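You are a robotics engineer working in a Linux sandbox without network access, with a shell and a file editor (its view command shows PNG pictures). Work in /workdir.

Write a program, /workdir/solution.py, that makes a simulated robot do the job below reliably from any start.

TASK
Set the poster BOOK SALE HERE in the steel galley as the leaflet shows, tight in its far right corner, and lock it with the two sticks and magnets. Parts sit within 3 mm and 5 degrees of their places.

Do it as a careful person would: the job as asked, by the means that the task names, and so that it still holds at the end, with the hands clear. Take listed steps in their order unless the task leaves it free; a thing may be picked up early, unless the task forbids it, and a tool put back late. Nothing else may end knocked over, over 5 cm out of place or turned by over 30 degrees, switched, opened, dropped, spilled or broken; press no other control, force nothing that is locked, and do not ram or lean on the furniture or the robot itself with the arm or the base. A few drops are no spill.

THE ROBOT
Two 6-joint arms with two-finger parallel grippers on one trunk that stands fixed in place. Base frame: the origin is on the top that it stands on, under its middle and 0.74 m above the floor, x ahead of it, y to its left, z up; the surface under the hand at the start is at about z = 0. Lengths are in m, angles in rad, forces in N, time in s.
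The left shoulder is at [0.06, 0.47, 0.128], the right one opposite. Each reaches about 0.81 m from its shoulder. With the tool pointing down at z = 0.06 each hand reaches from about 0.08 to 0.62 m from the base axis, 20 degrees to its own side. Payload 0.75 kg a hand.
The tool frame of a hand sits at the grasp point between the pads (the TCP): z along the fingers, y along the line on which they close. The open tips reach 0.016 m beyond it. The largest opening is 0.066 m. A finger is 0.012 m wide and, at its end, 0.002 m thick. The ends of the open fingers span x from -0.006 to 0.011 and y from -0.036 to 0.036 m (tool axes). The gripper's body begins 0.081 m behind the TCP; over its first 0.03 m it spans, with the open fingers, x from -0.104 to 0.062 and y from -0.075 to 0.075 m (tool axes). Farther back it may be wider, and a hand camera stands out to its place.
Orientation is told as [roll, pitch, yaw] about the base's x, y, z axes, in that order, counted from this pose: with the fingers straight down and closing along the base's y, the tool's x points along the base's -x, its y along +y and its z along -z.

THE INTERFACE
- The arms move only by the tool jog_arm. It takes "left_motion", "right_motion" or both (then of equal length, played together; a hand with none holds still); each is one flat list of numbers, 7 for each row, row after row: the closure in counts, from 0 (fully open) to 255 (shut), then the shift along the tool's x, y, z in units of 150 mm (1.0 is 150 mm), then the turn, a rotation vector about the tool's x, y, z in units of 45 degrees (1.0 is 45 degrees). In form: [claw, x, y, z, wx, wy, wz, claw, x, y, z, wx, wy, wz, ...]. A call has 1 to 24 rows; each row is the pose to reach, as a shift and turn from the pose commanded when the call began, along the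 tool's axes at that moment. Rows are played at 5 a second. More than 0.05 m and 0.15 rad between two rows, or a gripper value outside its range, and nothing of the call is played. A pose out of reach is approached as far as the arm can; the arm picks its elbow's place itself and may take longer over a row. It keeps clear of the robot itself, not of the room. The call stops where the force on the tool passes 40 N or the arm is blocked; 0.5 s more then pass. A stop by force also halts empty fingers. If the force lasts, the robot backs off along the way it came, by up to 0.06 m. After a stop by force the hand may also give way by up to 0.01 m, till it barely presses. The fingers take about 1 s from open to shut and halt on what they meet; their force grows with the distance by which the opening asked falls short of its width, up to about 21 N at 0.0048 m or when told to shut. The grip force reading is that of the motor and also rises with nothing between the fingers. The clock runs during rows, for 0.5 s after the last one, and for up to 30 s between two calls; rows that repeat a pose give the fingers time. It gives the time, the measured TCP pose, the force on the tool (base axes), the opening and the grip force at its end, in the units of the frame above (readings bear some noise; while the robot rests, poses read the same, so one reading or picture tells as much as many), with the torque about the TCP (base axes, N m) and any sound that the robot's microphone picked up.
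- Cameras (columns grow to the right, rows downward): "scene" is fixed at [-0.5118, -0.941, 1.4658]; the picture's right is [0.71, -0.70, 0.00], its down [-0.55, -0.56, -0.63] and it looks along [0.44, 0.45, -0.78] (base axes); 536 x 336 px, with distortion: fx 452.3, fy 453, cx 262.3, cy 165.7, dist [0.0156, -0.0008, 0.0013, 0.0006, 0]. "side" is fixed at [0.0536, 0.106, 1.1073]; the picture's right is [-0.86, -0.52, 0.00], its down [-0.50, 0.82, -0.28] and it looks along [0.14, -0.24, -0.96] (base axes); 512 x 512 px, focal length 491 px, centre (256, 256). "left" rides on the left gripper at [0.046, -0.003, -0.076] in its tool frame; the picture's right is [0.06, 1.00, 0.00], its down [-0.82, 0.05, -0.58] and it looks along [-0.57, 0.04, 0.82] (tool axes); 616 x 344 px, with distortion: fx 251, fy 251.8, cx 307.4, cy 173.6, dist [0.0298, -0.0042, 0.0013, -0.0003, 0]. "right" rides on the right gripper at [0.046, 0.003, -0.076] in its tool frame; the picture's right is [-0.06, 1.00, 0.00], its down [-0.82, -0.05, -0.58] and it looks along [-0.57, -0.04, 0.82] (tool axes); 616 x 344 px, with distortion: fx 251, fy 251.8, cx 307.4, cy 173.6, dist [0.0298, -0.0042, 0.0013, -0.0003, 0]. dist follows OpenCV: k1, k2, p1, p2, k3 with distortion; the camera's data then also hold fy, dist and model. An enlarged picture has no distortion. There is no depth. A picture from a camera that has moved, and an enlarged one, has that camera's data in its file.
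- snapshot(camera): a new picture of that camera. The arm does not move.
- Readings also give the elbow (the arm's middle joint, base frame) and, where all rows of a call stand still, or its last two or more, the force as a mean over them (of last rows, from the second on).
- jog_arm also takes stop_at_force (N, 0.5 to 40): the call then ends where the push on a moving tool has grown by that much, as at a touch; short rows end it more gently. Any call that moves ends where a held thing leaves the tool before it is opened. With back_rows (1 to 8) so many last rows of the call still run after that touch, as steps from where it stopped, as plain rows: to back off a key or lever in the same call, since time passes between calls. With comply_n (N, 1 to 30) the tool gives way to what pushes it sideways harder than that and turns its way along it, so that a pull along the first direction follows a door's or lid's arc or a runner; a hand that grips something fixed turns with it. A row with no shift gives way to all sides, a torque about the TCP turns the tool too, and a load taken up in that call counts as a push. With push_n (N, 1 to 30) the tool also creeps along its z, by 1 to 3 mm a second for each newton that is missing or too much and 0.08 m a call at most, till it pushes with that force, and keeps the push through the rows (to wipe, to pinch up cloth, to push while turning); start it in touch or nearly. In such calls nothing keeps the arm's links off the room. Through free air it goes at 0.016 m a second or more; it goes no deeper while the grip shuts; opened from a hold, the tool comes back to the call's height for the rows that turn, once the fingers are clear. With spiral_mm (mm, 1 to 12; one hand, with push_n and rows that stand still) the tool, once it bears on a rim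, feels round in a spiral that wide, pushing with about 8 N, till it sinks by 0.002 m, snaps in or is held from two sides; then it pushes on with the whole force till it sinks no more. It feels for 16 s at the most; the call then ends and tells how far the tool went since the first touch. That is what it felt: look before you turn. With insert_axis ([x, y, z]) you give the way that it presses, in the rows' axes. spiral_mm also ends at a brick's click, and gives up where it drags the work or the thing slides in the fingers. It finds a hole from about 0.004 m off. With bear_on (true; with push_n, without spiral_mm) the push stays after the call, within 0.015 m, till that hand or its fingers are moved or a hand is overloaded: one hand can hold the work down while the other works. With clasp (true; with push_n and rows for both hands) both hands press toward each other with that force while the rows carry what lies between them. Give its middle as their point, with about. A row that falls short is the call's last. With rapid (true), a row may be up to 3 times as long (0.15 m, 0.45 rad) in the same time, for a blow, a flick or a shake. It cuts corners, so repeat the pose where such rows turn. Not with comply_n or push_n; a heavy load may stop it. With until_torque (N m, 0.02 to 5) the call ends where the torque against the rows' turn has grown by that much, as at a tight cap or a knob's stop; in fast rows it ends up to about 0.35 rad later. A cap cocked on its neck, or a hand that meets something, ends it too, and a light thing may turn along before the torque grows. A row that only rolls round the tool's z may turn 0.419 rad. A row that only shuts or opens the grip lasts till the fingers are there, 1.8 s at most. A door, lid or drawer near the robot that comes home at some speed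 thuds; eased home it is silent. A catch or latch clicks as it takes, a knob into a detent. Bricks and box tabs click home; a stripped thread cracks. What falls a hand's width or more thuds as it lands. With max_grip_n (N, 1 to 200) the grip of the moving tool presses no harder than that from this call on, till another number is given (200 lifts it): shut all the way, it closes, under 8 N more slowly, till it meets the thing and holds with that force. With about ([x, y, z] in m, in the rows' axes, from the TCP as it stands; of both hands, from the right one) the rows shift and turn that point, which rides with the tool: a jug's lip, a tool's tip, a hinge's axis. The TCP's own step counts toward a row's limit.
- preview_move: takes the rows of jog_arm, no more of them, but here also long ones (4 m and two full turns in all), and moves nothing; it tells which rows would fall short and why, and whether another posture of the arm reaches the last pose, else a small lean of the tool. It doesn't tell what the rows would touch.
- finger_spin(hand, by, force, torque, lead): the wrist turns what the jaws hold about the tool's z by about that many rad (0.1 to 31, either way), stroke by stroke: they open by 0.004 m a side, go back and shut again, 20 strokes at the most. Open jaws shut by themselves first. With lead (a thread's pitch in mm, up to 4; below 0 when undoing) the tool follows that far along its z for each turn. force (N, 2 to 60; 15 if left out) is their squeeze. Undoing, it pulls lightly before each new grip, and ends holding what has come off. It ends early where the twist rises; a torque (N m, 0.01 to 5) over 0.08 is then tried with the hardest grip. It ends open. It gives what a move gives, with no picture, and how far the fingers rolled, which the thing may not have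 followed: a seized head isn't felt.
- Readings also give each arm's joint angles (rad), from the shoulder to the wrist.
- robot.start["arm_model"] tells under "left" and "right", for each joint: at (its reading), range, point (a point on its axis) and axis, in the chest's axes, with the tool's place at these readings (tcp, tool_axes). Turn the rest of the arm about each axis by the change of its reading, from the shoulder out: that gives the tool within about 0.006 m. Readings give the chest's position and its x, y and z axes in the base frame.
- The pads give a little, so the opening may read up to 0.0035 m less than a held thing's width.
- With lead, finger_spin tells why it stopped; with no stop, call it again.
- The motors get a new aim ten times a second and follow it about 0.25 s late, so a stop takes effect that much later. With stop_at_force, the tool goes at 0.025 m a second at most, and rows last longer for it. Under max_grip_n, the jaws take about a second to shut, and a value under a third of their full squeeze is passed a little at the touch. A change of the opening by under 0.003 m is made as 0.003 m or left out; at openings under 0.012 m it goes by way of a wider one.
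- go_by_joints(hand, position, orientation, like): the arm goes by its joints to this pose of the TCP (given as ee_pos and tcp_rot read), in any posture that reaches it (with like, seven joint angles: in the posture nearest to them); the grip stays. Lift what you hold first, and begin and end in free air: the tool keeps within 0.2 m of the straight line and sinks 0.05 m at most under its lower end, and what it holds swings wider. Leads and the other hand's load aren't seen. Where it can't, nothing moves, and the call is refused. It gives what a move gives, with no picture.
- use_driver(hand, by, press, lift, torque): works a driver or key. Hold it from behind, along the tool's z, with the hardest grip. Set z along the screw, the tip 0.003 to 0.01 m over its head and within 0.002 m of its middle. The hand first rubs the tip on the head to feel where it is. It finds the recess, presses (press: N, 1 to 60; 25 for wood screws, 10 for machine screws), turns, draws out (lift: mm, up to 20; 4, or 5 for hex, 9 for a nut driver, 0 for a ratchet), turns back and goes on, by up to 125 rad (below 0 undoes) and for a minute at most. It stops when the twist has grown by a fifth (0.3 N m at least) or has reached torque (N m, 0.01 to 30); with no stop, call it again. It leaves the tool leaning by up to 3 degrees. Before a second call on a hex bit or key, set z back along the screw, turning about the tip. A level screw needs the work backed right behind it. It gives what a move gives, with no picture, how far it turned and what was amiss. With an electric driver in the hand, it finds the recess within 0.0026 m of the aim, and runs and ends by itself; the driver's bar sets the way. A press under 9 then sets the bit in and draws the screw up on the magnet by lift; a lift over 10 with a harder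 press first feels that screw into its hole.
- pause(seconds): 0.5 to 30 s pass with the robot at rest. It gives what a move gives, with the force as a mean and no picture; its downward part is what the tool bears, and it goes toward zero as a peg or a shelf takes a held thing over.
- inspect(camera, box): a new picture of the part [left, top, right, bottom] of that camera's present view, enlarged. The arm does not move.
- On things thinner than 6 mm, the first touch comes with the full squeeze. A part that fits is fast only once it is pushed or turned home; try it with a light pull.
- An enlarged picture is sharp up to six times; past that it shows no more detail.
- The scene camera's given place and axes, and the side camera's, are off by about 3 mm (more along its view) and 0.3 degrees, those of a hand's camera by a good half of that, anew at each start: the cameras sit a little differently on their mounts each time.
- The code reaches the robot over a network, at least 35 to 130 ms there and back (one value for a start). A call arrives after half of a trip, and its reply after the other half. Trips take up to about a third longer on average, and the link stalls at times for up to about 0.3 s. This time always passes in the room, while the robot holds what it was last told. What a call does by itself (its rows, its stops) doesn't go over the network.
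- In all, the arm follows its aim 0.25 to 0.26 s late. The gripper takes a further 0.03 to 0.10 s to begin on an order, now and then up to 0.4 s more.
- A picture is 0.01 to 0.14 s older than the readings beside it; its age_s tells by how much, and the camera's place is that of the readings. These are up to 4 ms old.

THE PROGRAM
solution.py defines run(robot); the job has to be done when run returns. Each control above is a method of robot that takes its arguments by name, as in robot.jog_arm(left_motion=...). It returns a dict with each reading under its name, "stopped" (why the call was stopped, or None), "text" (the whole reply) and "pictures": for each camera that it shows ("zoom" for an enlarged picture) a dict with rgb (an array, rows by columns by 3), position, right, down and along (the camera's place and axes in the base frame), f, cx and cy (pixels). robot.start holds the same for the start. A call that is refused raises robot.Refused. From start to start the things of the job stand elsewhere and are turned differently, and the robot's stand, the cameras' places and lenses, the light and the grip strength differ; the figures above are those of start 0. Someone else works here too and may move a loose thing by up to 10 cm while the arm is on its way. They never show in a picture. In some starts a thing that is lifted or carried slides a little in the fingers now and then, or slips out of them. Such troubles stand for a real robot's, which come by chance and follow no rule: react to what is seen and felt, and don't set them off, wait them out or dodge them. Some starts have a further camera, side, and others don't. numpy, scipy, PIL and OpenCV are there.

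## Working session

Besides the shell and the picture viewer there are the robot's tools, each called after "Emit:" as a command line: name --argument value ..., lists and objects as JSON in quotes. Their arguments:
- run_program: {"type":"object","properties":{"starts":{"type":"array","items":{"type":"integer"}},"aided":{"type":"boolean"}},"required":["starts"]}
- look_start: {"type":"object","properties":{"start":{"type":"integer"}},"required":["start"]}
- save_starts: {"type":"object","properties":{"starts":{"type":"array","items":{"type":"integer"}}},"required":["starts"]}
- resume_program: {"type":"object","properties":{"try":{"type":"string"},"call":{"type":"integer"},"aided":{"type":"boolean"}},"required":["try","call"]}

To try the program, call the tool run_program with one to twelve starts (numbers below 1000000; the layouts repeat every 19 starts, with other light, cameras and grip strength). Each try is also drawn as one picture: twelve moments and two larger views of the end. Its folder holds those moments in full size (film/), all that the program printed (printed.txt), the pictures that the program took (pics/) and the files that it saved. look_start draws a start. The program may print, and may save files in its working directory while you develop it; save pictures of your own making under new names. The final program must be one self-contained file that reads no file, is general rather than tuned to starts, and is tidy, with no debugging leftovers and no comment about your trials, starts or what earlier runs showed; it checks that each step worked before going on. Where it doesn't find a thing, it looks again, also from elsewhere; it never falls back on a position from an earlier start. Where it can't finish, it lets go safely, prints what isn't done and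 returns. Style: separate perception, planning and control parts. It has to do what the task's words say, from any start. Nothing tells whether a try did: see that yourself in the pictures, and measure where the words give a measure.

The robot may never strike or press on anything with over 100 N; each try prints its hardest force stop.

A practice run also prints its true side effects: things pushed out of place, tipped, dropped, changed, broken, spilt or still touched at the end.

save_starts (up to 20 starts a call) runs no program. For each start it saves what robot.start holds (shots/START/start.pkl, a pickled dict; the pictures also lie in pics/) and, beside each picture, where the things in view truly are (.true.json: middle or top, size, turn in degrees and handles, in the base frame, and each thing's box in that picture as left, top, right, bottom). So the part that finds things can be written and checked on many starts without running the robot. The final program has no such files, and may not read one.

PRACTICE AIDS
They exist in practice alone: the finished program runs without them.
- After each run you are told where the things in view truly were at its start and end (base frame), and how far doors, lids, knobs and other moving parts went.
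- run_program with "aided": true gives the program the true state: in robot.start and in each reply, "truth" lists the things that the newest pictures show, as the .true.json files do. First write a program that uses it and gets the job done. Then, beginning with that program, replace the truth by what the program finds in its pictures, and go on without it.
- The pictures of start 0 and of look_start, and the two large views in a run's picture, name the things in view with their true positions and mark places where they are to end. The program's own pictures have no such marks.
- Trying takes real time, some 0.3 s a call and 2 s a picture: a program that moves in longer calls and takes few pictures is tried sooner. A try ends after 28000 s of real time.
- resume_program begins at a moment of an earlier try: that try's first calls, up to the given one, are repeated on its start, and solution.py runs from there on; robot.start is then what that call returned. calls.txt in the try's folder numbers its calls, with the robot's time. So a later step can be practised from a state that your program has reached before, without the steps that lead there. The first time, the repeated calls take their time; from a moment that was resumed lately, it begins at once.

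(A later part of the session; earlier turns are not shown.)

```bash
cd /workdir && cat src/1_geometry.py src/3_shapes.py
```

```text
"""Sets the poster BOOK SALE HERE in the galley and locks it with the sticks and magnets.

Perception fits models of the galley and the parts to the hand cameras' pictures. Planning picks
grasps, routes and pushes. Control drives the soft arms. The job ties them together: it looks, does
the first step of the leaflet that is not yet right, and looks again.

Poses are 4 x 4 matrices in the base frame; lengths are in m, tables of sizes in mm.
"""
import itertools
from collections import Counter
from dataclasses import dataclass
from types import SimpleNamespace

import cv2
import numpy as np
from scipy.linalg import block_diag
from scipy.spatial.transform import Rotation

cv2.setNumThreads(1)

# ======================================================================================
# Geometry
# ======================================================================================

MM = 1e-3
DEG = np.pi / 180
EX, EY, EZ = np.eye(3)
TOOL_DOWN = np.diag([-1.0, 1.0, -1.0])
norm = np.linalg.norm


def expm(w):
    return cv2.Rodrigues(np.asarray(w, float))[0]


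def logm(R):
    return Rotation.from_matrix(R).as_rotvec()


def unit(v):
    return v / np.maximum(norm(v, axis=-1, keepdims=True), 1e-12)


def orthonormal(R):
    u, _, v = np.linalg.svd(R)
    return u @ v


def frame(R=np.eye(3), p=(0, 0, 0)):
    T = np.eye(4)
    T[:3, :3], T[:3, 3] = R, p
    return T


def planar(p, yaw):
    return frame(expm(yaw * EZ), p)


def inv(T):
    return frame(T[:3, :3].T, -T[:3, :3].T @ T[:3, 3])


def apply(T, points):
    return np.asarray(points) @ T[:3, :3].T + T[:3, 3]


def shifted(T, shift):
    return frame(T[:3, :3], T[:3, 3] + shift)


def moved(T, change):
    """T shifted by change[:3] and turned about its own origin by change[3:]."""
    return frame(expm(change[3:]) @ T[:3, :3], T[:3, 3] + change[:3])


def offset(A, B):
    """The change that moves B onto A."""
    return np.r_[A[:3, 3] - B[:3, 3], logm(A[:3, :3] @ B[:3, :3].T)]


def yaw_of(T):
    return np.arctan2(T[1, 0] - T[0, 1], T[0, 0] + T[1, 1])


def tilt_of(T):
    return np.arccos(np.clip(T[2, 2], -1, 1))


def turn_about(axis, a, b):
    """The angle about the axis that turns a toward b."""
    return np.arctan2(np.linalg.det([axis, a, b]), a @ b - (a @ axis) * (b @ axis))


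def spread(xy, z, tilt, yaw):
    """Covariance of a pose, from standard deviations in mm and degrees."""
    return np.diag(np.array([xy * MM, xy * MM, z * MM, tilt * DEG, tilt * DEG, yaw * DEG]) ** 2)


def box_corners(box):
    return np.array(list(itertools.product(*np.transpose(box))))


def box_surface(box, step):
    ticks = [np.linspace(lo, hi, int(np.ceil((hi - lo) / step)) + 1) for lo, hi in np.transpose(box)]
    points = np.array(list(itertools.product(*ticks)))
    return points[((points == box[0]) | (points == box[1])).any(1)]


class ArmModel:
    """An arm's kinematics, with what has been learnt of how its true pose differs from its readings."""

    JOINTS = [0, 1, 3, 4, 5, 6]

    def __init__(self, hand, start):
        model = start["arm_model"][hand]
        chest = frame(orthonormal(np.transpose(start["chest axes"])), start["chest position"])
        self.hand = hand
        self.side = 1 if hand == "left" else -1
        self.zero = np.array(model["at"])[self.JOINTS]
        self.limits = np.array(model["range"])[self.JOINTS]
        self.points = apply(chest, np.array(model["point"])[self.JOINTS])
        self.axes = unit(np.array(model["axis"])[self.JOINTS]) @ chest[:3, :3].T
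        self.tool = chest @ frame(orthonormal(np.transpose(model["tool_axes"])), model["tcp"])
        self.wrist = apply(inv(self.tool), self.points[4])
        self.shoulder = self.points[1]
        self.errors = np.zeros(12)  # of each joint's reading: offsets, then gains
        self.local_fix = np.eye(4)  # what the latest picture added to that
        self.read_mount = self.mount = None  # the camera in the tool frame: as given, as measured

    def chain(self, q):
        """The tool's pose, and each joint's axis and a point on it."""
        T, axes, points = np.eye(4), [], []
        for axis, point, angle in zip(self.axes, self.points, q - self.zero):
            axes.append(T[:3, :3] @ axis)
            points.append(apply(T, point))
            R = expm(axis * angle)
            T = T @ frame(R, point - R @ point)
        return T @ self.tool, np.array(axes), np.array(points)

    def pose(self, q):
        return self.chain(q)[0]

    def jacobian(self, q, point):
        _, axes, points = self.chain(q)
        return np.vstack([np.cross(axes, point - points).T, axes.T])

    def stretch(self, T):
        return norm(apply(T, self.wrist) - self.shoulder)

    def solve(self, T):
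        """Joint angles for a pose, elbow up and wrist bent down; None if it is too far."""
        a, p = self.axes, self.points
        upper, fore = p[1] - p[2], p[4] - p[2]
        target = apply(T, self.wrist) - p[1]
        cosine = (upper @ upper + fore @ fore - target @ target) / (2 * norm(upper) * norm(fore))
        if abs(cosine) >= 1:
            return None
        d = np.zeros(6)
        d[0] = turn_about(a[0], p[4] - p[1], target)
        bend = turn_about(a[2], upper, fore)
        d[2] = np.sign(bend) * np.arccos(cosine) - bend
        waist, elbow = expm(a[0] * d[0]), expm(a[2] * d[2])
        d[1] = turn_about(a[1], elbow @ fore - upper, waist.T @ target)
        rest = (waist @ expm(a[1] * d[1]) @ elbow).T @ T[:3, :3] @ self.tool[:3, :3].T
        d[4] = np.arccos(np.clip(a[3] @ rest @ a[5], -1, 1)) - turn_about(a[4], a[3], a[5])
        pitch = expm(a[4] * d[4])
        d[3] = turn_about(a[3], pitch @ a[5], rest @ a[5])
        d[5] = turn_about(a[5], a[4], (expm(a[3] * d[3]) @ pitch).T @ rest @ a[4])
        return (self.zero + d + np.pi) % (2 * np.pi) - np.pi

    def true_angles(self, q):
        return q + self.errors[:6] + self.errors[6:] * (q - self.zero)

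    def true_pose(self, q):
        return self.local_fix @ self.pose(self.true_angles(q))

    def readings_for(self, T):
        """The joint readings at which the tool truly is at T, or None."""
        q = self.solve(inv(self.local_fix) @ T)
        if q is None:
            return None
        return self.zero + (q - self.zero - self.errors[:6]) / (1 + self.errors[6:])

# Materials, and their shares of red, green and blue.
TABLE, BOARD, WOOD, INK, STEEL, BLUE, YELLOW, RED, BROWN = range(9)
CHROMA = np.array([[.388, .342, .270], [.280, .383, .337], [.405, .349, .246], [.330, .337, .333], [.313, .338, .349],
                   [.200, .317, .483], [.464, .395, .141], [.630, .195, .175], [.445, .311, .244]])

SKIN = 2.5 * MM


def glyph_rings(letter):
    return [np.array([p.split(",") for p in ring.split()], float) for ring in GLYPHS[letter].split("/")]


def paint(rings, cell, half):
    """Filled rings as a square picture of 2 half + 1 cells; rows run along y."""
    size = 4 * (2 * half + 1)
    image = np.zeros((size, size), np.uint8)
    cv2.fillPoly(image, [((ring / cell * 4 + size / 2 - 0.5) * 16).round().astype(np.int32) for ring in rings], 255,
                 shift=4)
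    return cv2.resize(image, None, fx=0.25, fy=0.25, interpolation=cv2.INTER_AREA).astype(np.float32) / 255


class Shape:
    """A rigid thing made of boxes, with sample points along its edges.

    An edge sample is a point, the edge's direction and the normals of the two faces that meet there.
    The core is a set of points that lie SKIN deep under the surface; ups are the directions that can
    point up while it rests on level ground.
    """

    def __init__(self, material, boxes, letter=None, has_edge=lambda point, axis: True, sole=None):
        self.material, self.letter = material, letter
        self.boxes = self.solids = np.array(boxes, float) * MM
        self.faces = [(box, material) for box in self.boxes]
        self.ups = np.vstack([np.eye(3), -np.eye(3)])
        edges = [e for box in self.boxes for e in self._box_edges(box) if has_edge(e[0] / MM, e[1])]
        relief = []
        if letter:
            top = self.boxes[0, 1, 2]
            relief = [e for ring in glyph_rings(letter) for e in self._relief_edges(ring * MM, top, top + 3 * MM)]
            self.solids = self.boxes + [[0, 0, 0], [0, 0, 3 * MM]]
            self.stencil = paint(glyph_rings(letter), 0.25, 80) > 0.5
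        if sole:
            self.faces.append((np.array(sole) * MM, STEEL))
            self.solids = np.array([(self.faces[-1][0][0], self.boxes[0, 1]), *self.boxes[1:]])
        self.edges = np.array(edges + relief)
        self.is_ink = np.arange(len(self.edges)) >= len(edges)
        self.corners = np.vstack([box_corners(box) for box in self.solids])
        self.size = np.ptp(self.corners, axis=0)
        self.core = np.vstack([box_surface(box + [[SKIN], [-SKIN]], 6 * MM) for box in self.solids
                               if (box[1] - box[0]).min() > 2 * SKIN] or [self.corners])
        self.is_bar = len(boxes) == 1 and 0.1 < self.size[0] < 0.2

    def inked(self, xy):
        column, row = np.clip(xy / (0.25 * MM) + 80.5, 0, 160).astype(int)
        return self.stencil[row, column]

    @staticmethod
    def _box_edges(box):
        for a in range(3):
            b, c = (a + 1) % 3, (a + 2) % 3
            count = max(2, int((box[1, a] - box[0, a]) / (3 * MM)))
            count = min(count, 12 + count // 3)
            for i, j, share in itertools.product((0, 1), (0, 1), (np.arange(count) + 0.8) / (count + 0.6)):
                point = box[0] + share * (box[1] - box[0])
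                point[b], point[c] = box[i, b], box[j, c]
                yield point, np.eye(3)[a], (2 * i - 1) * np.eye(3)[b], (2 * j - 1) * np.eye(3)[c]

    @staticmethod
    def _relief_edges(ring, foot, top):
        ring = np.vstack([ring, ring[:1]])
        run = np.r_[0, np.cumsum(norm(np.diff(ring, axis=0), axis=1))]

        def at(s):
            return np.array([np.interp(s % run[-1], run, ring[:, 0]), np.interp(s % run[-1], run, ring[:, 1]), 0])

        for s in np.arange(MM, run[-1], 2 * MM):
            along = at(s + MM) - at(s - MM)
            if norm(along) > 1.93 * MM:
                outward = np.cross(unit(along), EZ)
                yield at(s) + foot * EZ, unit(along), -EZ, outward
                yield at(s) + top * EZ, unit(along), EZ, outward


def bar(material, length, width, height):
    half = np.array([length, width, height]) / 2
    return Shape(material, [(-half, half)])


# Parts have their origin in their middle and z up; a letter's top is toward y, and the fingers close along y.
SHAPES = {letter: Shape(WOOD, [((-15, -21, -11.5), (15, 21, 8.5))], letter) for letter in GLYPHS}
SHAPES["strip"] = bar(BROWN, 120, 8, 16)
SHAPES["side stick"] = bar(BLUE, 140, 20, 16)
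SHAPES["foot stick"] = bar(YELLOW, 118, 20, 16)
SHAPES["magnet"] = Shape(RED, [((-20, -11, -12), (20, 11, -2)), ((-15, -4, -2), (15, 4, 14))],
                         sole=((-20, -11, -14), (20, 11, -12)))
SHAPES["magnet"].ups = unit(np.array([EZ, EY, -EY, (0, 16, -7), (0, -16, -7)]))

# The galley has its origin on its floor in the far right corner, the board in the middle of its top.
WIDTH, DEPTH, WALL, WALL_HEIGHT = 192, 212, 4, 16
BOARD_Z, FLOOR_Z = 9 * MM, 13 * MM


def galley_has_edge(point, axis):
    if point[2] > 0.1:
        return True
    return point[2] > -0.1 and axis[2] == 0 and point[0] < 0.1 and -0.1 < point[1] < WIDTH + 0.1


GALLEY = Shape(STEEL, [((0, -WALL, 0), (WALL, WIDTH + WALL, WALL_HEIGHT)), ((-DEPTH, -WALL, 0), (0, 0, WALL_HEIGHT)),
                       ((-DEPTH, WIDTH, 0), (0, WIDTH + WALL, WALL_HEIGHT)),
                       ((-DEPTH, -WALL, -4), (WALL, WIDTH + WALL, 0))], has_edge=galley_has_edge)
CHOCKS = Shape(WOOD, [((x, y, -4), (x + dx, y + dy, 2)) for x, y, dx, dy in (
    (WALL, -WALL - 8, 8, 34), (WALL, WIDTH + WALL - 26, 8, 34), (WALL - 26, -WALL - 8, 26, 8),
    (WALL - 26, WIDTH + WALL, 26, 8), (-DEPTH - 8, -WALL - 8, 8, 34), (-DEPTH - 8, WIDTH + WALL - 26, 8, 34),
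    (-DEPTH, -WALL - 8, 26, 8), (-DEPTH, WIDTH + WALL, 26, 8))])
BOARD_SHAPE = Shape(BOARD, [((-150, -421, -1), (150, 421, 0))], has_edge=lambda point, axis: point[2] > -0.1)
BOARD_FROM_GALLEY = frame(p=np.array([-79, WIDTH / 2, -4]) * MM)
LEAFLET_GAP, LEAFLET_LEAN = 20 * MM, 30 * DEG  # how far behind the board a leaflet stands, and how it leans back

# The hand, in the tool frame. A finger is three convex pieces, with y counted outward from its pad.
FULL_GAP = 66 * MM
FINGERTIP = np.array([3.3, 0, 16]) * MM
FINGER_SECTIONS = [((-1.7, 8.4), (0, 1.6), 16), ((-18.6, 21), (4.3, 23.5), -33), ((-23, 22.5), (5, 24.5), -39),
                   ((-27, 30), (5.5, 25.5), -47), ((-27, 30), (6, 26), -55), ((-20, 22), (6, 26), -62),
                   ((-20, 22), (6, 26), -73)]
FINGER_RINGS = np.array([[(x, y, z) for x in xs for y in ys] for xs, ys, z in FINGER_SECTIONS]) * MM
HAND_BOXES = np.array([((-25, -75, -111), (31, 75, -73)), ((-110, -28, -160), (0, 28, -81)),
                       ((30, -14, -100), (62, 14, -66)), ((-45, -45, -220), (45, 45, -111))]) * MM

# The robot's own fixed parts, as upright cylinders: x, y, radius, height.
COLUMNS = np.array([(0, 0, 47, 90), (0, 0, 28, 1200), (60, 470, 110, 30), (60, -470, 110, 30),
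                    (60, 470, 92, 260), (60, -470, 92, 260)]) * MM


def on_both_fingers(points, gap):
    return [(points + gap / 2 * EY) * [1, side, 1] for side in (1, -1)]


class Body:
    """A shape at a pose; cov is that pose's covariance."""

    def __init__(self, kind, T, cov=None, shape=None):
        self.kind, self.T, self.cov = kind, T, cov
        self.shape = shape or SHAPES[kind]
        self.score = 0.0  # the share of its edges that the latest picture showed where expected
        self.belief = 0.0  # the evidence for this pose against one that looks much the same
        self.sharpest = 0.0  # the sharpness of the best picture that has shown it

    @property
    def centre(self):
        return self.T[:3, 3]

    def corners(self):
        return apply(self.T, self.shape.corners)

    def squared(self):
        """The pose turned the least so that the body rests on one of its faces."""
        ups = self.shape.ups @ self.T[:3, :3].T
        up = ups[ups[:, 2].argmax()]
        return moved(self.T, np.r_[0, 0, 0, np.arccos(min(up[2], 1)) * unit(np.cross(up, EZ))])

    def adopt(self, other):
        self.T, self.cov, self.score = other.T, other.cov, other.score
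```

```bash
cd /workdir && cat src/4_vision.py
```

```text
# ======================================================================================
# Perception: one picture
# ======================================================================================

def camera_pose(picture):
    axes = np.array([picture["right"], picture["down"], picture["along"]]).T
    return frame(orthonormal(axes), picture["position"])


def classify(rgb):
    """Which pixels have the colour of which material."""
    r, g, b = np.moveaxis((rgb + 3) / (rgb + 3).sum(-1, keepdims=True), -1, 0)
    grey = (np.abs(g - (r + b) / 2) < 0.035) & (r - b < 0.07) & (b - r < 0.09)
    green = (g - r > 0.05) & (g - b > 0.015)
    return {STEEL: grey & ~green, BOARD: green, INK: grey,
            WOOD: (r - b > 0.085) & (r - g < 0.15) & (b > 0.16),
            RED: (r - g > 0.2) & (g - b < 0.035),
            BROWN: (g < 0.326) & (r - g > 0.07) & (r - g < 0.3) & (g - b > 0.025),
            BLUE: b - r > 0.18,
            YELLOW: (b < 0.175) & (r - g < 0.14) & (g - b > 0.18)}


class View:
    """A hand camera's picture, its pose T, and the part of it that the fingers leave free."""

    def __init__(self, picture, mount, gap):
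        self.rgb = cv2.GaussianBlur(picture["rgb"].astype(np.float32), (0, 0), 0.7)
        self.focal = np.array([picture["f"], picture.get("fy", picture["f"])])
        self.centre = np.array([picture["cx"], picture["cy"]]) - 0.5
        self.distortion = np.array(picture.get("dist", np.zeros(5)), float)
        self.size = np.array(self.rgb.shape[1::-1])
        self.T = mount
        self.free = np.ones(self.rgb.shape[:2], np.uint8)
        for rings in on_both_fingers(FINGER_RINGS, gap):
            for i in range(len(rings) - 1):
                hull = self.outline(rings[i:i + 2].reshape(-1, 3))
                cv2.fillConvexPoly(self.free, hull, 0)
                cv2.polylines(self.free, [hull], True, 0, 6 if i == 0 else 16)

    @property
    def eye(self):
        return self.T[:3, 3]

    def project(self, points):
        local = (np.asarray(points) - self.eye) @ self.T[:3, :3]
        depth = np.maximum(local[..., 2], 1e-3)
        x, y = np.clip(local[..., 0] / depth, -2.5, 2.5), np.clip(local[..., 1] / depth, -2.5, 2.5)
        k1, k2, p1, p2 = self.distortion[:4]
        r2 = x * x + y * y
        k = 1 + r2 * (k1 + r2 * k2)
        return np.stack([x * k + 2 * p1 * x * y + p2 * (r2 + 2 * x * x),
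                         y * k + 2 * p2 * x * y + p1 * (r2 + 2 * y * y)], -1) * self.focal + self.centre

    def on_level(self, pixels, z):
        """Where the rays through these pixels meet the height z."""
        K = np.array([[self.focal[0], 0, self.centre[0]], [0, self.focal[1], self.centre[1]], [0, 0, 1]])
        xy = cv2.undistortPoints(np.asarray(pixels, float).reshape(-1, 1, 2), K, self.distortion).reshape(-1, 2)
        rays = np.c_[xy, np.ones(len(xy))] @ self.T[:3, :3].T
        return self.eye + rays * (z - self.eye[2]) / np.minimum(rays[:, 2:], -1e-3)

    def sample(self, pixels):
        pixels = pixels.astype(np.float32)
        return cv2.remap(self.rgb, pixels[..., 0], pixels[..., 1], cv2.INTER_LINEAR)

    def sees(self, pixels, margin=3):
        inside = ((pixels >= margin) & (pixels < self.size - 1 - margin)).all(-1)
        index = np.where(inside[..., None], pixels + 0.5, 0).astype(int)
        return inside & (self.free[index[..., 1], index[..., 0]] > 0)

    def pixels_per_mm(self, point):
        return self.focal[0] * MM / norm(point - self.eye)

    def outline(self, points):
        return cv2.convexHull(self.project(points).round().astype(np.int32))

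    def silhouette(self, bodies):
        mask = np.zeros_like(self.free)
        for body in bodies:
            for corners in body.corners().reshape(-1, 8, 3):
                if ((corners - self.eye) @ self.T[:3, 2]).min() > 0.02:
                    cv2.fillConvexPoly(mask, self.outline(corners), 1)
        return mask

    def share_seen(self, body, others=()):
        """How much of the body's upper half lies in the picture, hidden neither by the fingers nor by others."""
        points = apply(body.T, body.shape.edges[::5, 0])
        points = points[points[:, 2] > points[:, 2].min() + 0.4 * np.ptp(points[:, 2])]
        seen = self.sees(self.project(points))
        return np.mean(seen & (cast_rays(self.eye, points, others)[0] > 0.93)) if seen.any() else 0.0

    def sharpness(self, point):
        """Pixels per mm on a level surface, in its most foreshortened direction."""
        return self.pixels_per_mm(point) * max(unit(self.eye - point)[2], 0.05)

    def colour_share(self, body, others):
        """How much of what should show of the body has the colour that it should."""
        points = apply(body.T, body.shape.core)
        pixels = self.project(points)
        far, material, _ = cast_rays(self.eye, points, [body])
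        seen = self.sees(pixels) & (far < cast_rays(self.eye, points, others)[0]) & (material != STEEL)
        colours = classify(self.sample(pixels[None])[0])
        return sum((colours[each] & seen & (material == each)).sum() for each in colours) / max(seen.sum(), 1)

    def from_above(self, z, cell, region=(-0.04, 0.64, -0.68, 0.68)):
        """The picture laid out on the height z: points, their colours, and which of them are seen."""
        x, y = np.meshgrid(np.arange(*region[:2], cell), np.arange(*region[2:], cell), indexing="ij")
        points = np.stack([x, y, np.full_like(x, z)], -1)
        pixels, rays = self.project(points), unit(points - self.eye)
        seen = self.sees(pixels, 1) & (rays @ self.T[:3, 2] > 0.2) & (rays[..., 2] < -0.5)
        return points, self.sample(pixels), seen


def cast_rays(eye, points, bodies):
    """The first box on each ray: how far it is (1 at the point), its material, and the z of its face's normal."""
    rays = (points - eye).astype(np.float32)
    far, material, up = np.full(len(rays), 9.0), np.full(len(rays), TABLE), np.ones(len(rays))
    for body in bodies:
        R = body.T[:3, :3]
        origin, local = (eye - body.centre) @ R, (rays @ R.astype(np.float32)).T
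        inverse = 1 / np.where(np.abs(local) < 1e-9, 1e-9, local)
        for (low, high), colour in body.shape.faces:
            a, b = (low - origin)[:, None] * inverse, (high - origin)[:, None] * inverse
            entries = np.minimum(a, b)
            entry = entries.max(0)
            hit = np.flatnonzero((entry < np.maximum(a, b).min(0)) & (entry < far) & (entry > 0))
            axis = entries[:, hit].argmax(0)
            far[hit], material[hit] = entry[hit], colour
            up[hit] = -np.sign(inverse[axis, hit]) * R[2, axis]
        for rise in np.array([3, 2, 1, 0.1]) * MM if body.shape.letter else ():
            entry = (body.shape.boxes[0, 1, 2] + rise - origin[2]) * inverse[2]
            hit = (entry < far) & (entry > 0) & body.shape.inked(origin[:2, None] + entry * local[:2])
            far[hit], material[hit] = entry[hit], INK
    return far, material, up


def expected_edges(view, bodies, others):
    """The bodies' edge samples that should show, with the material and facing inside and outside of each."""
    columns = []
    for i, body in enumerate(bodies):
        edges = body.shape.edges @ body.T[:3, :3].T
        edges[:, 0] += body.centre
        facing = np.einsum("nij,nj->ni", edges[:, 2:], unit(view.eye - edges[:, 0]))
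        rim = (facing[:, 0] > 0) != (facing[:, 1] > 0)
        k = np.where(body.shape.is_ink, rim, facing.max(1) > 0.03) & view.sees(view.project(edges[:, 0]))
        columns.append((np.full(k.sum(), i), edges[k], rim[k], body.shape.is_ink[k]))
    owner, edges, rim, ink = (np.concatenate(column) for column in zip(*columns))
    points = edges[:, 0]
    outward = unit(np.cross(points - view.eye, edges[:, 1]))
    outward *= np.where((outward * (edges[:, 2] + edges[:, 3])).sum(1) < 0, -1, 1)[:, None]
    distance = norm(points - view.eye, axis=1)
    step = np.clip(1.8 * distance / view.focal[0], 0.5 * MM, 1.5 * MM)
    beside = np.vstack([points - step[:, None] * outward, points + step[:, None] * outward])
    far, material, up = (a.reshape(2, -1) for a in cast_rays(view.eye, beside, [*bodies, *others]))
    depth = (far - 1) * distance
    own = np.array([body.shape.material for body in bodies])[owner]
    flush = (material[0] == material[1]) & (np.abs(up[0] - up[1]) < 0.5) & (np.abs(depth[0] - depth[1]) < 5 * MM)
    k = (depth.max(0) > -2 * step - MM) & (material[0] == np.where(ink, INK, own))
    k &= np.where((material == INK).any(0), (material == WOOD).any(0), True)
    k &= ~(flush & (rim | (up[0] > 0.5)))
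    points, pixels = points[k], view.project(points[k])
    along = unit(view.project(points + 1e-4 * edges[k, 1]) - pixels)
    across = np.c_[-along[:, 1], along[:, 0]]
    across *= np.sign((across * (view.project(points + 1e-4 * outward[k]) - pixels)).sum(1))[:, None]
    return SimpleNamespace(owner=owner[k], points=points, pixels=pixels, along=along, across=across,
                           material=material[:, k], up=up[:, k])


def match_edges(view, edges, reach):
    """For each expected edge, the four likeliest steps of colour across it: their distances and weights."""
    steps = np.arange(-int(reach) - 3, int(reach) + 4)
    line = edges.pixels[:, None] + steps[None, :, None] * edges.across[:, None]
    rgb = np.mean([view.sample(line + side * edges.along[:, None]) for side in (-1.3, 0, 1.3)], 0) + 4
    seen = view.sees(line, 1)
    light = rgb.sum(2)
    chroma = rgb / light[..., None]
    inner, outer = CHROMA[edges.material]
    change = chroma[:, 4:] - chroma[:, :-4]
    toward = (change * unit(outer - inner)[:, None]).sum(2)
    by_colour = np.clip(toward / (0.35 * norm(outer - inner, axis=1)[:, None] + 0.004), 0, 1)
    by_colour *= toward > 0.6 * norm(change, axis=2)

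    # Where both sides have much the same colour, the brightness tells: tops are brighter than sides, and ink is dark.
    same, ink, up = edges.material[0] == edges.material[1], edges.material == INK, edges.up
    plain = same | np.isin(edges.material, (WOOD, TABLE)).all(0)
    sign = np.where(np.abs(up[0] - up[1]) > 0.5, np.sign(up[1] - up[0]), -1 * (same & (up[0] > 0.5)))
    sign = np.where(ink.any(0), 1.0 * ink[0] - ink[1], sign * (same | ~plain))[:, None]
    brighter = (light[:, 4:] - light[:, :-4]) / (light[:, 4:] + light[:, :-4])
    brighter = np.where(sign == 0, np.abs(brighter), sign * brighter)
    stray = np.maximum(norm(chroma[:, 4:] - outer[:, None], axis=2) * ~ink[1, :, None],
                       norm(chroma[:, :-4] - inner[:, None], axis=2) * ~ink[0, :, None])
    allowed = 0.05 + 0.35 * norm(np.where(ink[0, :, None], outer, inner) - 1 / 3, axis=1)[:, None]
    by_light = np.clip(brighter / np.where(plain, 0.06, 0.15)[:, None], 0, 1) * np.clip(2 - 1.3 * stray / allowed, 0, 1)
    by_light *= (plain | np.isin(edges.material, (WOOD, INK, BROWN)).all(0))[:, None]
    by_colour *= ~(plain | ink.any(0))[:, None]

    fitting = np.maximum(by_light, by_colour) * (seen[:, :-4] & seen[:, 4:])
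    slope = norm(rgb[:, 3:-1] - rgb[:, 1:-3], axis=2)
    before, here, after = slope[:, :-2], slope[:, 1:-1], slope[:, 2:]
    weight = ((here >= before) & (here > after)) * fitting[:, 1:-1] * here / (here + 10)
    fraction = np.clip(0.5 * (before - after) / np.minimum(before - 2 * here + after, -1e-6), -1, 1)
    best = np.argsort(-weight, axis=1)[:, :4]
    return (np.take_along_axis(steps[3:-3] + fraction, best, 1), np.take_along_axis(weight, best, 1),
            np.where(plain, 0.5, 1.0))


def fit(view, bodies, others, reaches, prior=None, means=None):
    """Moves the camera and the bodies onto the picture's edges, searching so many pixels far in turn.

    prior is the joint covariance of the camera's and the bodies' poses about their means; without
    it the camera stays. Gives the joint covariance after the fit, and for each body how many edge
    samples show and what share of them was found.
    """
    things = [view, *bodies]
    means = means or [thing.T for thing in things]
    if prior is None:
        prior = block_diag(1e-14 * np.eye(6), *[body.cov for body in bodies])
    information = stiffness = np.linalg.inv(prior)
    count = found = np.zeros(len(bodies))
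    for reach in reaches:
        edges = expected_edges(view, bodies, others)
        if len(edges.owner) == 0:
            break
        distances, weights, trust = match_edges(view, edges, reach)
        slope = np.stack([((view.project(edges.points + 1e-5 * axis) - edges.pixels) * edges.across).sum(1) / 1e-5
                          for axis in np.eye(3)], 1)
        J = np.zeros((len(slope), len(prior)))
        J[:, :6] = -np.c_[slope, np.cross(edges.points - view.eye, slope)]
        for i, body in enumerate(bodies):
            k = edges.owner == i
            J[k, 6 * i + 6:6 * i + 12] = np.c_[slope[k], np.cross(edges.points[k] - body.centre, slope[k])]
        pull = stiffness @ np.concatenate([offset(thing.T, mean) for thing, mean in zip(things, means)])
        change = np.zeros(len(prior))
        for width in np.geomspace(max(reach / 2, 0.8), max(reach / 8, 0.6), 6):
            likely = weights * np.exp(-0.5 * ((distances - (J @ change)[:, None]) / width) ** 2)
            total = likely.sum(1)
            weight = trust * total / (total + 0.1) / (1 + 0.25 * width ** 2)
            information = stiffness + (J.T * weight) @ J
            aim = (likely * distances).sum(1) / np.maximum(total, 1e-9)
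            change = np.linalg.solve(information, J.T @ (weight * aim) - pull)
        for thing, part in zip(things, change.reshape(-1, 6)):
            thing.T = moved(thing.T, part)
        hit = (np.minimum(2 * weights, 1) * np.exp(-0.5 * (distances - (J @ change)[:, None]) ** 2)).max(1)
        count, found = (np.bincount(edges.owner, w, len(bodies)) for w in (trust, trust * hit))
    cov = np.linalg.inv(information)
    return SimpleNamespace(cov=cov, covs=[cov[i:i + 6, i:i + 6] for i in range(6, len(cov), 6)],
                           count=count, score=found / np.maximum(count, 1e-9))


def measure_mount(views):
    """The shift of the camera in the tool frame that puts the open fingers' outlines where they show."""
    back = np.arange(2, 28, 2.0)[:, None]
    outer, inner = np.array([0.196, 0.458, -1]), np.array([-0.344, 0.092, -1])
    points = np.vstack([[7.36, 5.27, 16] + back * outer, [-1.68, 0, 16] + back * inner]) * MM
    directions = np.repeat([outer, inner], len(back), 0)
    is_outer = np.tile(np.arange(len(points)) < len(back), 2)
    steps, shifts = np.arange(-14, 14.1, 0.25), []
    for view, gap in views:
        at = np.vstack(on_both_fingers(points, gap))
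        pixels = view.project(at)
        along = unit(view.project(np.vstack(on_both_fingers(points + 1e-4 * directions, gap))) - pixels)
        across = np.c_[-along[:, 1], along[:, 0]]
        across *= np.where(is_outer, -np.sign(across[:, 1]), -np.sign(across[:, 0] * at[:, 1]))[:, None]
        light = view.sample(pixels[:, None] + steps[None, :, None] * across[:, None]).sum(2)
        rise = np.maximum(light[:, 4:] - light[:, :-4], 0)
        contrast = rise / (light[:, 4:] + light[:, :-4] + 30)
        near = rise ** 2 * (np.abs(np.arange(rise.shape[1]) - contrast.argmax(1)[:, None]) <= 8)
        distance = near @ steps[2:-2] / np.maximum(near.sum(1), 1e-9)
        J = np.stack([((view.project(at - 1e-5 * axis) - pixels) * across).sum(1) / 1e-5 for axis in np.eye(3)], 1)
        weight = clear = 1.0 * (contrast.max(1) > 0.1)
        for _ in range(10):
            shift = np.linalg.solve((J.T * weight) @ J + 1e4 * np.eye(3), J.T @ (weight * distance))
            weight = clear / (1 + ((distance - J @ shift) / 0.5) ** 2)
        shifts.append(shift)
    return np.median(shifts, 0)


def find_galley(views):
    """The rough pose of the grey tray on the green board, and how well it fits there."""
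    cell, evidence = 4 * MM, 0.0
    for view in views:
        points, rgb, seen = view.from_above(FLOOR_Z + 4 * MM, cell)
        colours = classify(rgb)
        evidence = evidence + seen * (1.0 * colours[STEEL] - colours[BOARD])
    evidence = np.clip(evidence, -1, 1).astype(np.float32)
    grid = np.stack(np.meshgrid(*[np.arange(-42, 43) * cell] * 2, indexing="ij"), -1)
    half = np.array([DEPTH + WALL, WIDTH + 2 * WALL]) * MM / 2
    best = (-np.inf, None)
    for yaw in np.arange(-21, 22, 3) * DEG:
        outside = (np.abs(grid @ expm(yaw * EZ)[:2, :2]) - half).max(-1)
        pattern = np.where(outside < 0, 1.0, -2.0 * (outside < 24 * MM)).astype(np.float32)
        match = cv2.GaussianBlur(cv2.filter2D(evidence, -1, pattern, borderType=cv2.BORDER_CONSTANT), (0, 0), 1)
        i, j = np.unravel_index(match.argmax(), match.shape)
        if match[i, j] > best[0]:
            corner = frame(p=[half[0] - WALL * MM, WALL * MM - half[1], 0])
            best = (match[i, j], planar([*points[i, j, :2], FLOOR_Z], yaw) @ corner)
    return best[1], best[0] / np.abs(pattern).sum()


class LetterReader:
    """Reads a block's letter by correlation with every letter at every turn."""

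    CELL, HALF, TURNS = 1.5, 17, 36

    def __init__(self):
        face = [np.array([(-14.5, -20.5), (14.5, -20.5), (14.5, 20.5), (-14.5, 20.5)])]
        self.turns = np.arange(self.TURNS) * 2 * np.pi / self.TURNS
        self.faces = np.array([self._paint(face, turn).ravel() for turn in self.turns])
        letters = -np.array([[cv2.GaussianBlur(self._paint(glyph_rings(letter), turn), (0, 0), 0.7).ravel()
                              for letter in GLYPHS] for turn in self.turns])
        faces = self.faces[:, None]
        letters -= (letters * faces).sum(2, keepdims=True) / faces.sum(2, keepdims=True)
        self.letters = letters * faces / np.sqrt((letters ** 2 * faces).sum(2, keepdims=True))

    def _paint(self, rings, turn):
        return paint([ring @ expm(turn * EZ)[:2, :2].T for ring in rings], self.CELL, self.HALF)

    def read(self, view, block, slack):
        """(correlation, letter, pose), best first, for a block whose face lies within slack cells of this one's."""
        ticks = np.arange(-self.HALF - slack, self.HALF + slack + 1) * self.CELL * MM
        x, y = np.meshgrid(ticks, ticks)
        pixels = view.project(apply(block, np.stack([x, y, np.full_like(x, 10 * MM)], -1)))
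        seen = view.sees(pixels, 1)
        if seen.sum() < 100:
            return []
        woodiness = view.sample(pixels) @ np.float32([1, 0, -0.6])
        woodiness = np.where(seen, woodiness - woodiness[seen].mean(), 0)
        side = 2 * self.HALF + 1
        windows = np.lib.stride_tricks.sliding_window_view(woodiness, (side, side)).reshape(-1, side * side)
        area = self.faces.sum(1)
        energy = windows ** 2 @ self.faces.T - (windows @ self.faces.T) ** 2 / area + 40 * area
        match = (windows @ self.letters.reshape(-1, side * side).T).reshape(len(windows), self.TURNS, -1)
        match /= np.sqrt(energy)[..., None]
        readings = []
        for i, letter in enumerate(GLYPHS):
            best = match[..., i].max(0).argmax()
            for turn in (best, (best + self.TURNS // 2) % self.TURNS):
                window = match[:, turn, i].argmax()
                row, column = np.array(divmod(window, 2 * slack + 1)) - slack
                pose = block @ planar(np.array([column, row, 0]) * self.CELL * MM, self.turns[turn])
                readings.append((match[window, turn, i], letter, pose))
        return sorted(readings, key=lambda reading: -reading[0])

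    def correlation(self, view, block):
        return max((match for match, letter, pose in self.read(view, block.T, 0)
                    if letter == block.kind and pose[:3, 0] @ block.T[:3, 0] > 0.99), default=0.0)


READER = LetterReader()


def fit_alone(view, body, others, within=4):
    """Fits one body, searching so many mm far, and notes its score; gives the count of its edge samples."""
    scale = view.pixels_per_mm(body.centre)
    result = fit(view, [body], others, (3 + within * scale, 2 + within * scale / 2, 3))
    body.cov, body.score = result.covs[0], result.score[0]
    return result.count[0]


def find_blocks(view, known, others):
    """The blocks with their letter up that are not among the known bodies."""
    points, rgb, seen = view.from_above(27 * MM, 2 * MM)
    colours = classify(rgb)
    ink, wood = ((colours[material] & seen).astype(np.uint8) for material in (INK, WOOD))
    ink &= 1 - cv2.morphologyEx(ink, cv2.MORPH_OPEN, np.ones((9, 9), np.uint8))
    disc = cv2.getStructuringElement(cv2.MORPH_ELLIPSE, (19, 19)).astype(np.float32)
    ink, wood = (cv2.filter2D(mask.astype(np.float32), -1, disc / disc.sum()) for mask in (ink, wood))
    blocky = np.minimum(ink, 1.5 * wood) + 0.3 * np.minimum(ink + wood, 1) * (ink > 0.1)
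    blocky = cv2.GaussianBlur(blocky, (0, 0), 2)
    peaks = (blocky == cv2.dilate(blocky, np.ones((11, 11)))) & (blocky > 0.33) & seen
    found = []
    for point in points[peaks][np.argsort(-blocky[peaks])]:
        if any(body.shape.letter and norm((body.centre - point)[:2]) < 0.022 for body in known + found):
            continue
        block = identify_block(view, point - 10 * MM * EZ, known + others + found)
        if block:
            found.append(block)
    return found


def identify_block(view, point, others):
    readings = READER.read(view, frame(p=point), 7)
    if not readings or readings[0][0] < 0.35:
        return None
    if readings[0][0] < 0.72:
        face = apply(readings[0][2], 10 * MM * EZ)
        for azimuth in np.arange(6) * np.pi / 3:
            R = expm(0.35 * np.array([np.cos(azimuth), np.sin(azimuth), 0]))
            readings += READER.read(view, frame(R, face - 10 * MM * R[:, 2]), 3)[:4]
        readings.sort(key=lambda reading: -reading[0])
    best, merit = None, 1.25
    for match, letter, pose in readings[:4]:
        if match < max(0.5, readings[0][0] - 0.12):
            break
        block = Body(letter, pose, spread(8, 10, 12, 8))
        fit_alone(view, block, others)
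        match = READER.correlation(view, block)
        whole = view.share_seen(block, others) > 0.8 and view.colour_share(block, others) > 0.5
        if whole and min(match, block.score) > 0.55 and match + block.score > merit:
            best, merit = block, match + block.score
    return best


def slide_to_ends(view, body, others, within):
    """Slides a bar along itself to where its colour is; tells whether it had to."""
    half, up = body.shape.size[0] / 2, np.abs(body.T[2, :3]).argmax()
    top = body.centre + body.T[:3, up] * np.sign(body.T[2, up]) * body.shape.size[up] / 2
    run = np.arange(-half - within, half + within, MM)
    points = top + run[:, None] * body.T[:3, 0]
    pixels = view.project(points)
    seen = view.sees(pixels, 1) & (cast_rays(view.eye, points, others)[0] > 0.98)
    seen &= (np.abs(run) < half) | (cast_rays(view.eye, points, [body])[0] > 8)
    weight = np.minimum(norm(np.gradient(pixels, axis=0), axis=1), 2)
    evidence = seen * weight * (2.0 * classify(view.sample(pixels[None])[0])[body.shape.material] - 1)
    covered = np.convolve(evidence, np.ones(round(2 * half / MM)), "valid")
    shifts = (np.arange(len(covered)) - len(covered) // 2) * MM
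    best = (covered - 50 * np.abs(shifts)).argmax()
    if covered[best] < covered[len(covered) // 2] + 6:
        return False
    along = np.r_[body.T[:3, 0], 0, 0, 0]
    body.T, body.cov = shifted(body.T, shifts[best] * along[:3]), body.cov + np.outer(along, along) * (4 * MM) ** 2
    return True


def resting_rolls(kind):
    """The turns about its length at which a bar or magnet can lie."""
    return np.array((0, 90, -90, 114, -114) if kind == "magnet" else (0, 90)) * DEG


def find_coloured(view, known, others):
    """The strips, sticks and magnets that are not among the known bodies."""
    colours = classify(view.rgb)
    unexplained = view.free & (1 - cv2.dilate(view.silhouette(known), np.ones((7, 7), np.uint8)))
    found = []
    for kind in ("side stick", "foot stick", "strip", "magnet"):
        shape = SHAPES[kind]
        coloured = colours[shape.material] & (view.free > 0)
        mask = cv2.morphologyEx(coloured & unexplained, cv2.MORPH_OPEN, np.ones((3, 3), np.uint8))
        count, labels = cv2.connectedComponents(mask)
        for label in range(1, count):
            pixels = np.argwhere(labels == label)[:, ::-1]
            if len(pixels) < 60:
                continue
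            points = view.on_level(pixels[::1 + len(pixels) // 400], 17 * MM)
            area = len(pixels) * (MM / view.pixels_per_mm(points.mean(0))) ** 2
            if 0.3 < area / (shape.size[0] * shape.size[1]) < 8:
                body = identify_coloured(view, kind, points, coloured, known + others + found)
                if body and not any(other.kind == kind and overlap(other, body) for other in found):
                    found.append(body)
    return found


def overlap(a, b):
    return (np.abs(apply(inv(a.T), b.centre)) < a.shape.size / 2 + [0, 4 * MM, 15 * MM]).all()


def identify_coloured(view, kind, points, coloured, others):
    shape, middle = SHAPES[kind], points.mean(0)
    direction = np.linalg.svd(points[:, :2] - middle[:2], full_matrices=False)[2][0]
    turns = [0] if shape.is_bar else np.arange(6) * np.pi / 6
    around = cv2.circle(np.zeros_like(view.free), tuple(view.project(middle).astype(int).tolist()),
                        int(0.6 * shape.size[0] / MM * view.pixels_per_mm(middle)), 1, -1) > 0

    def agreement(body):
        drawn = (view.silhouette([body]) & view.free) > 0
        return (drawn & coloured).sum() / max((drawn | (coloured & around)).sum(), 1)

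    guesses = []
    for roll, turn in itertools.product(resting_rolls(kind), turns):
        R = expm((np.arctan2(direction[1], direction[0]) + turn) * EZ) @ expm(roll * EX)
        bulk = R @ np.average(shape.boxes.mean(1), 0, np.prod(shape.boxes[:, 1] - shape.boxes[:, 0], 1))
        body = Body(kind, frame(R, middle - bulk), spread(8, 6, 6, 10))
        if shape.is_bar:
            slide_to_ends(view, body, others, 50 * MM)
        guesses.append(body)
    best, merit = None, 1.1
    for body in sorted(guesses, key=agreement, reverse=True)[:6]:
        fit_alone(view, body, others, 5)
        total = body.score + agreement(body) + 0.1 * (tilt_of(body.T) < 30 * DEG)
        if body.score > 0.45 and total > merit and view.share_seen(body, others) > (0.45 if shape.is_bar else 0.8):
            best, merit = body, total
    return best
```

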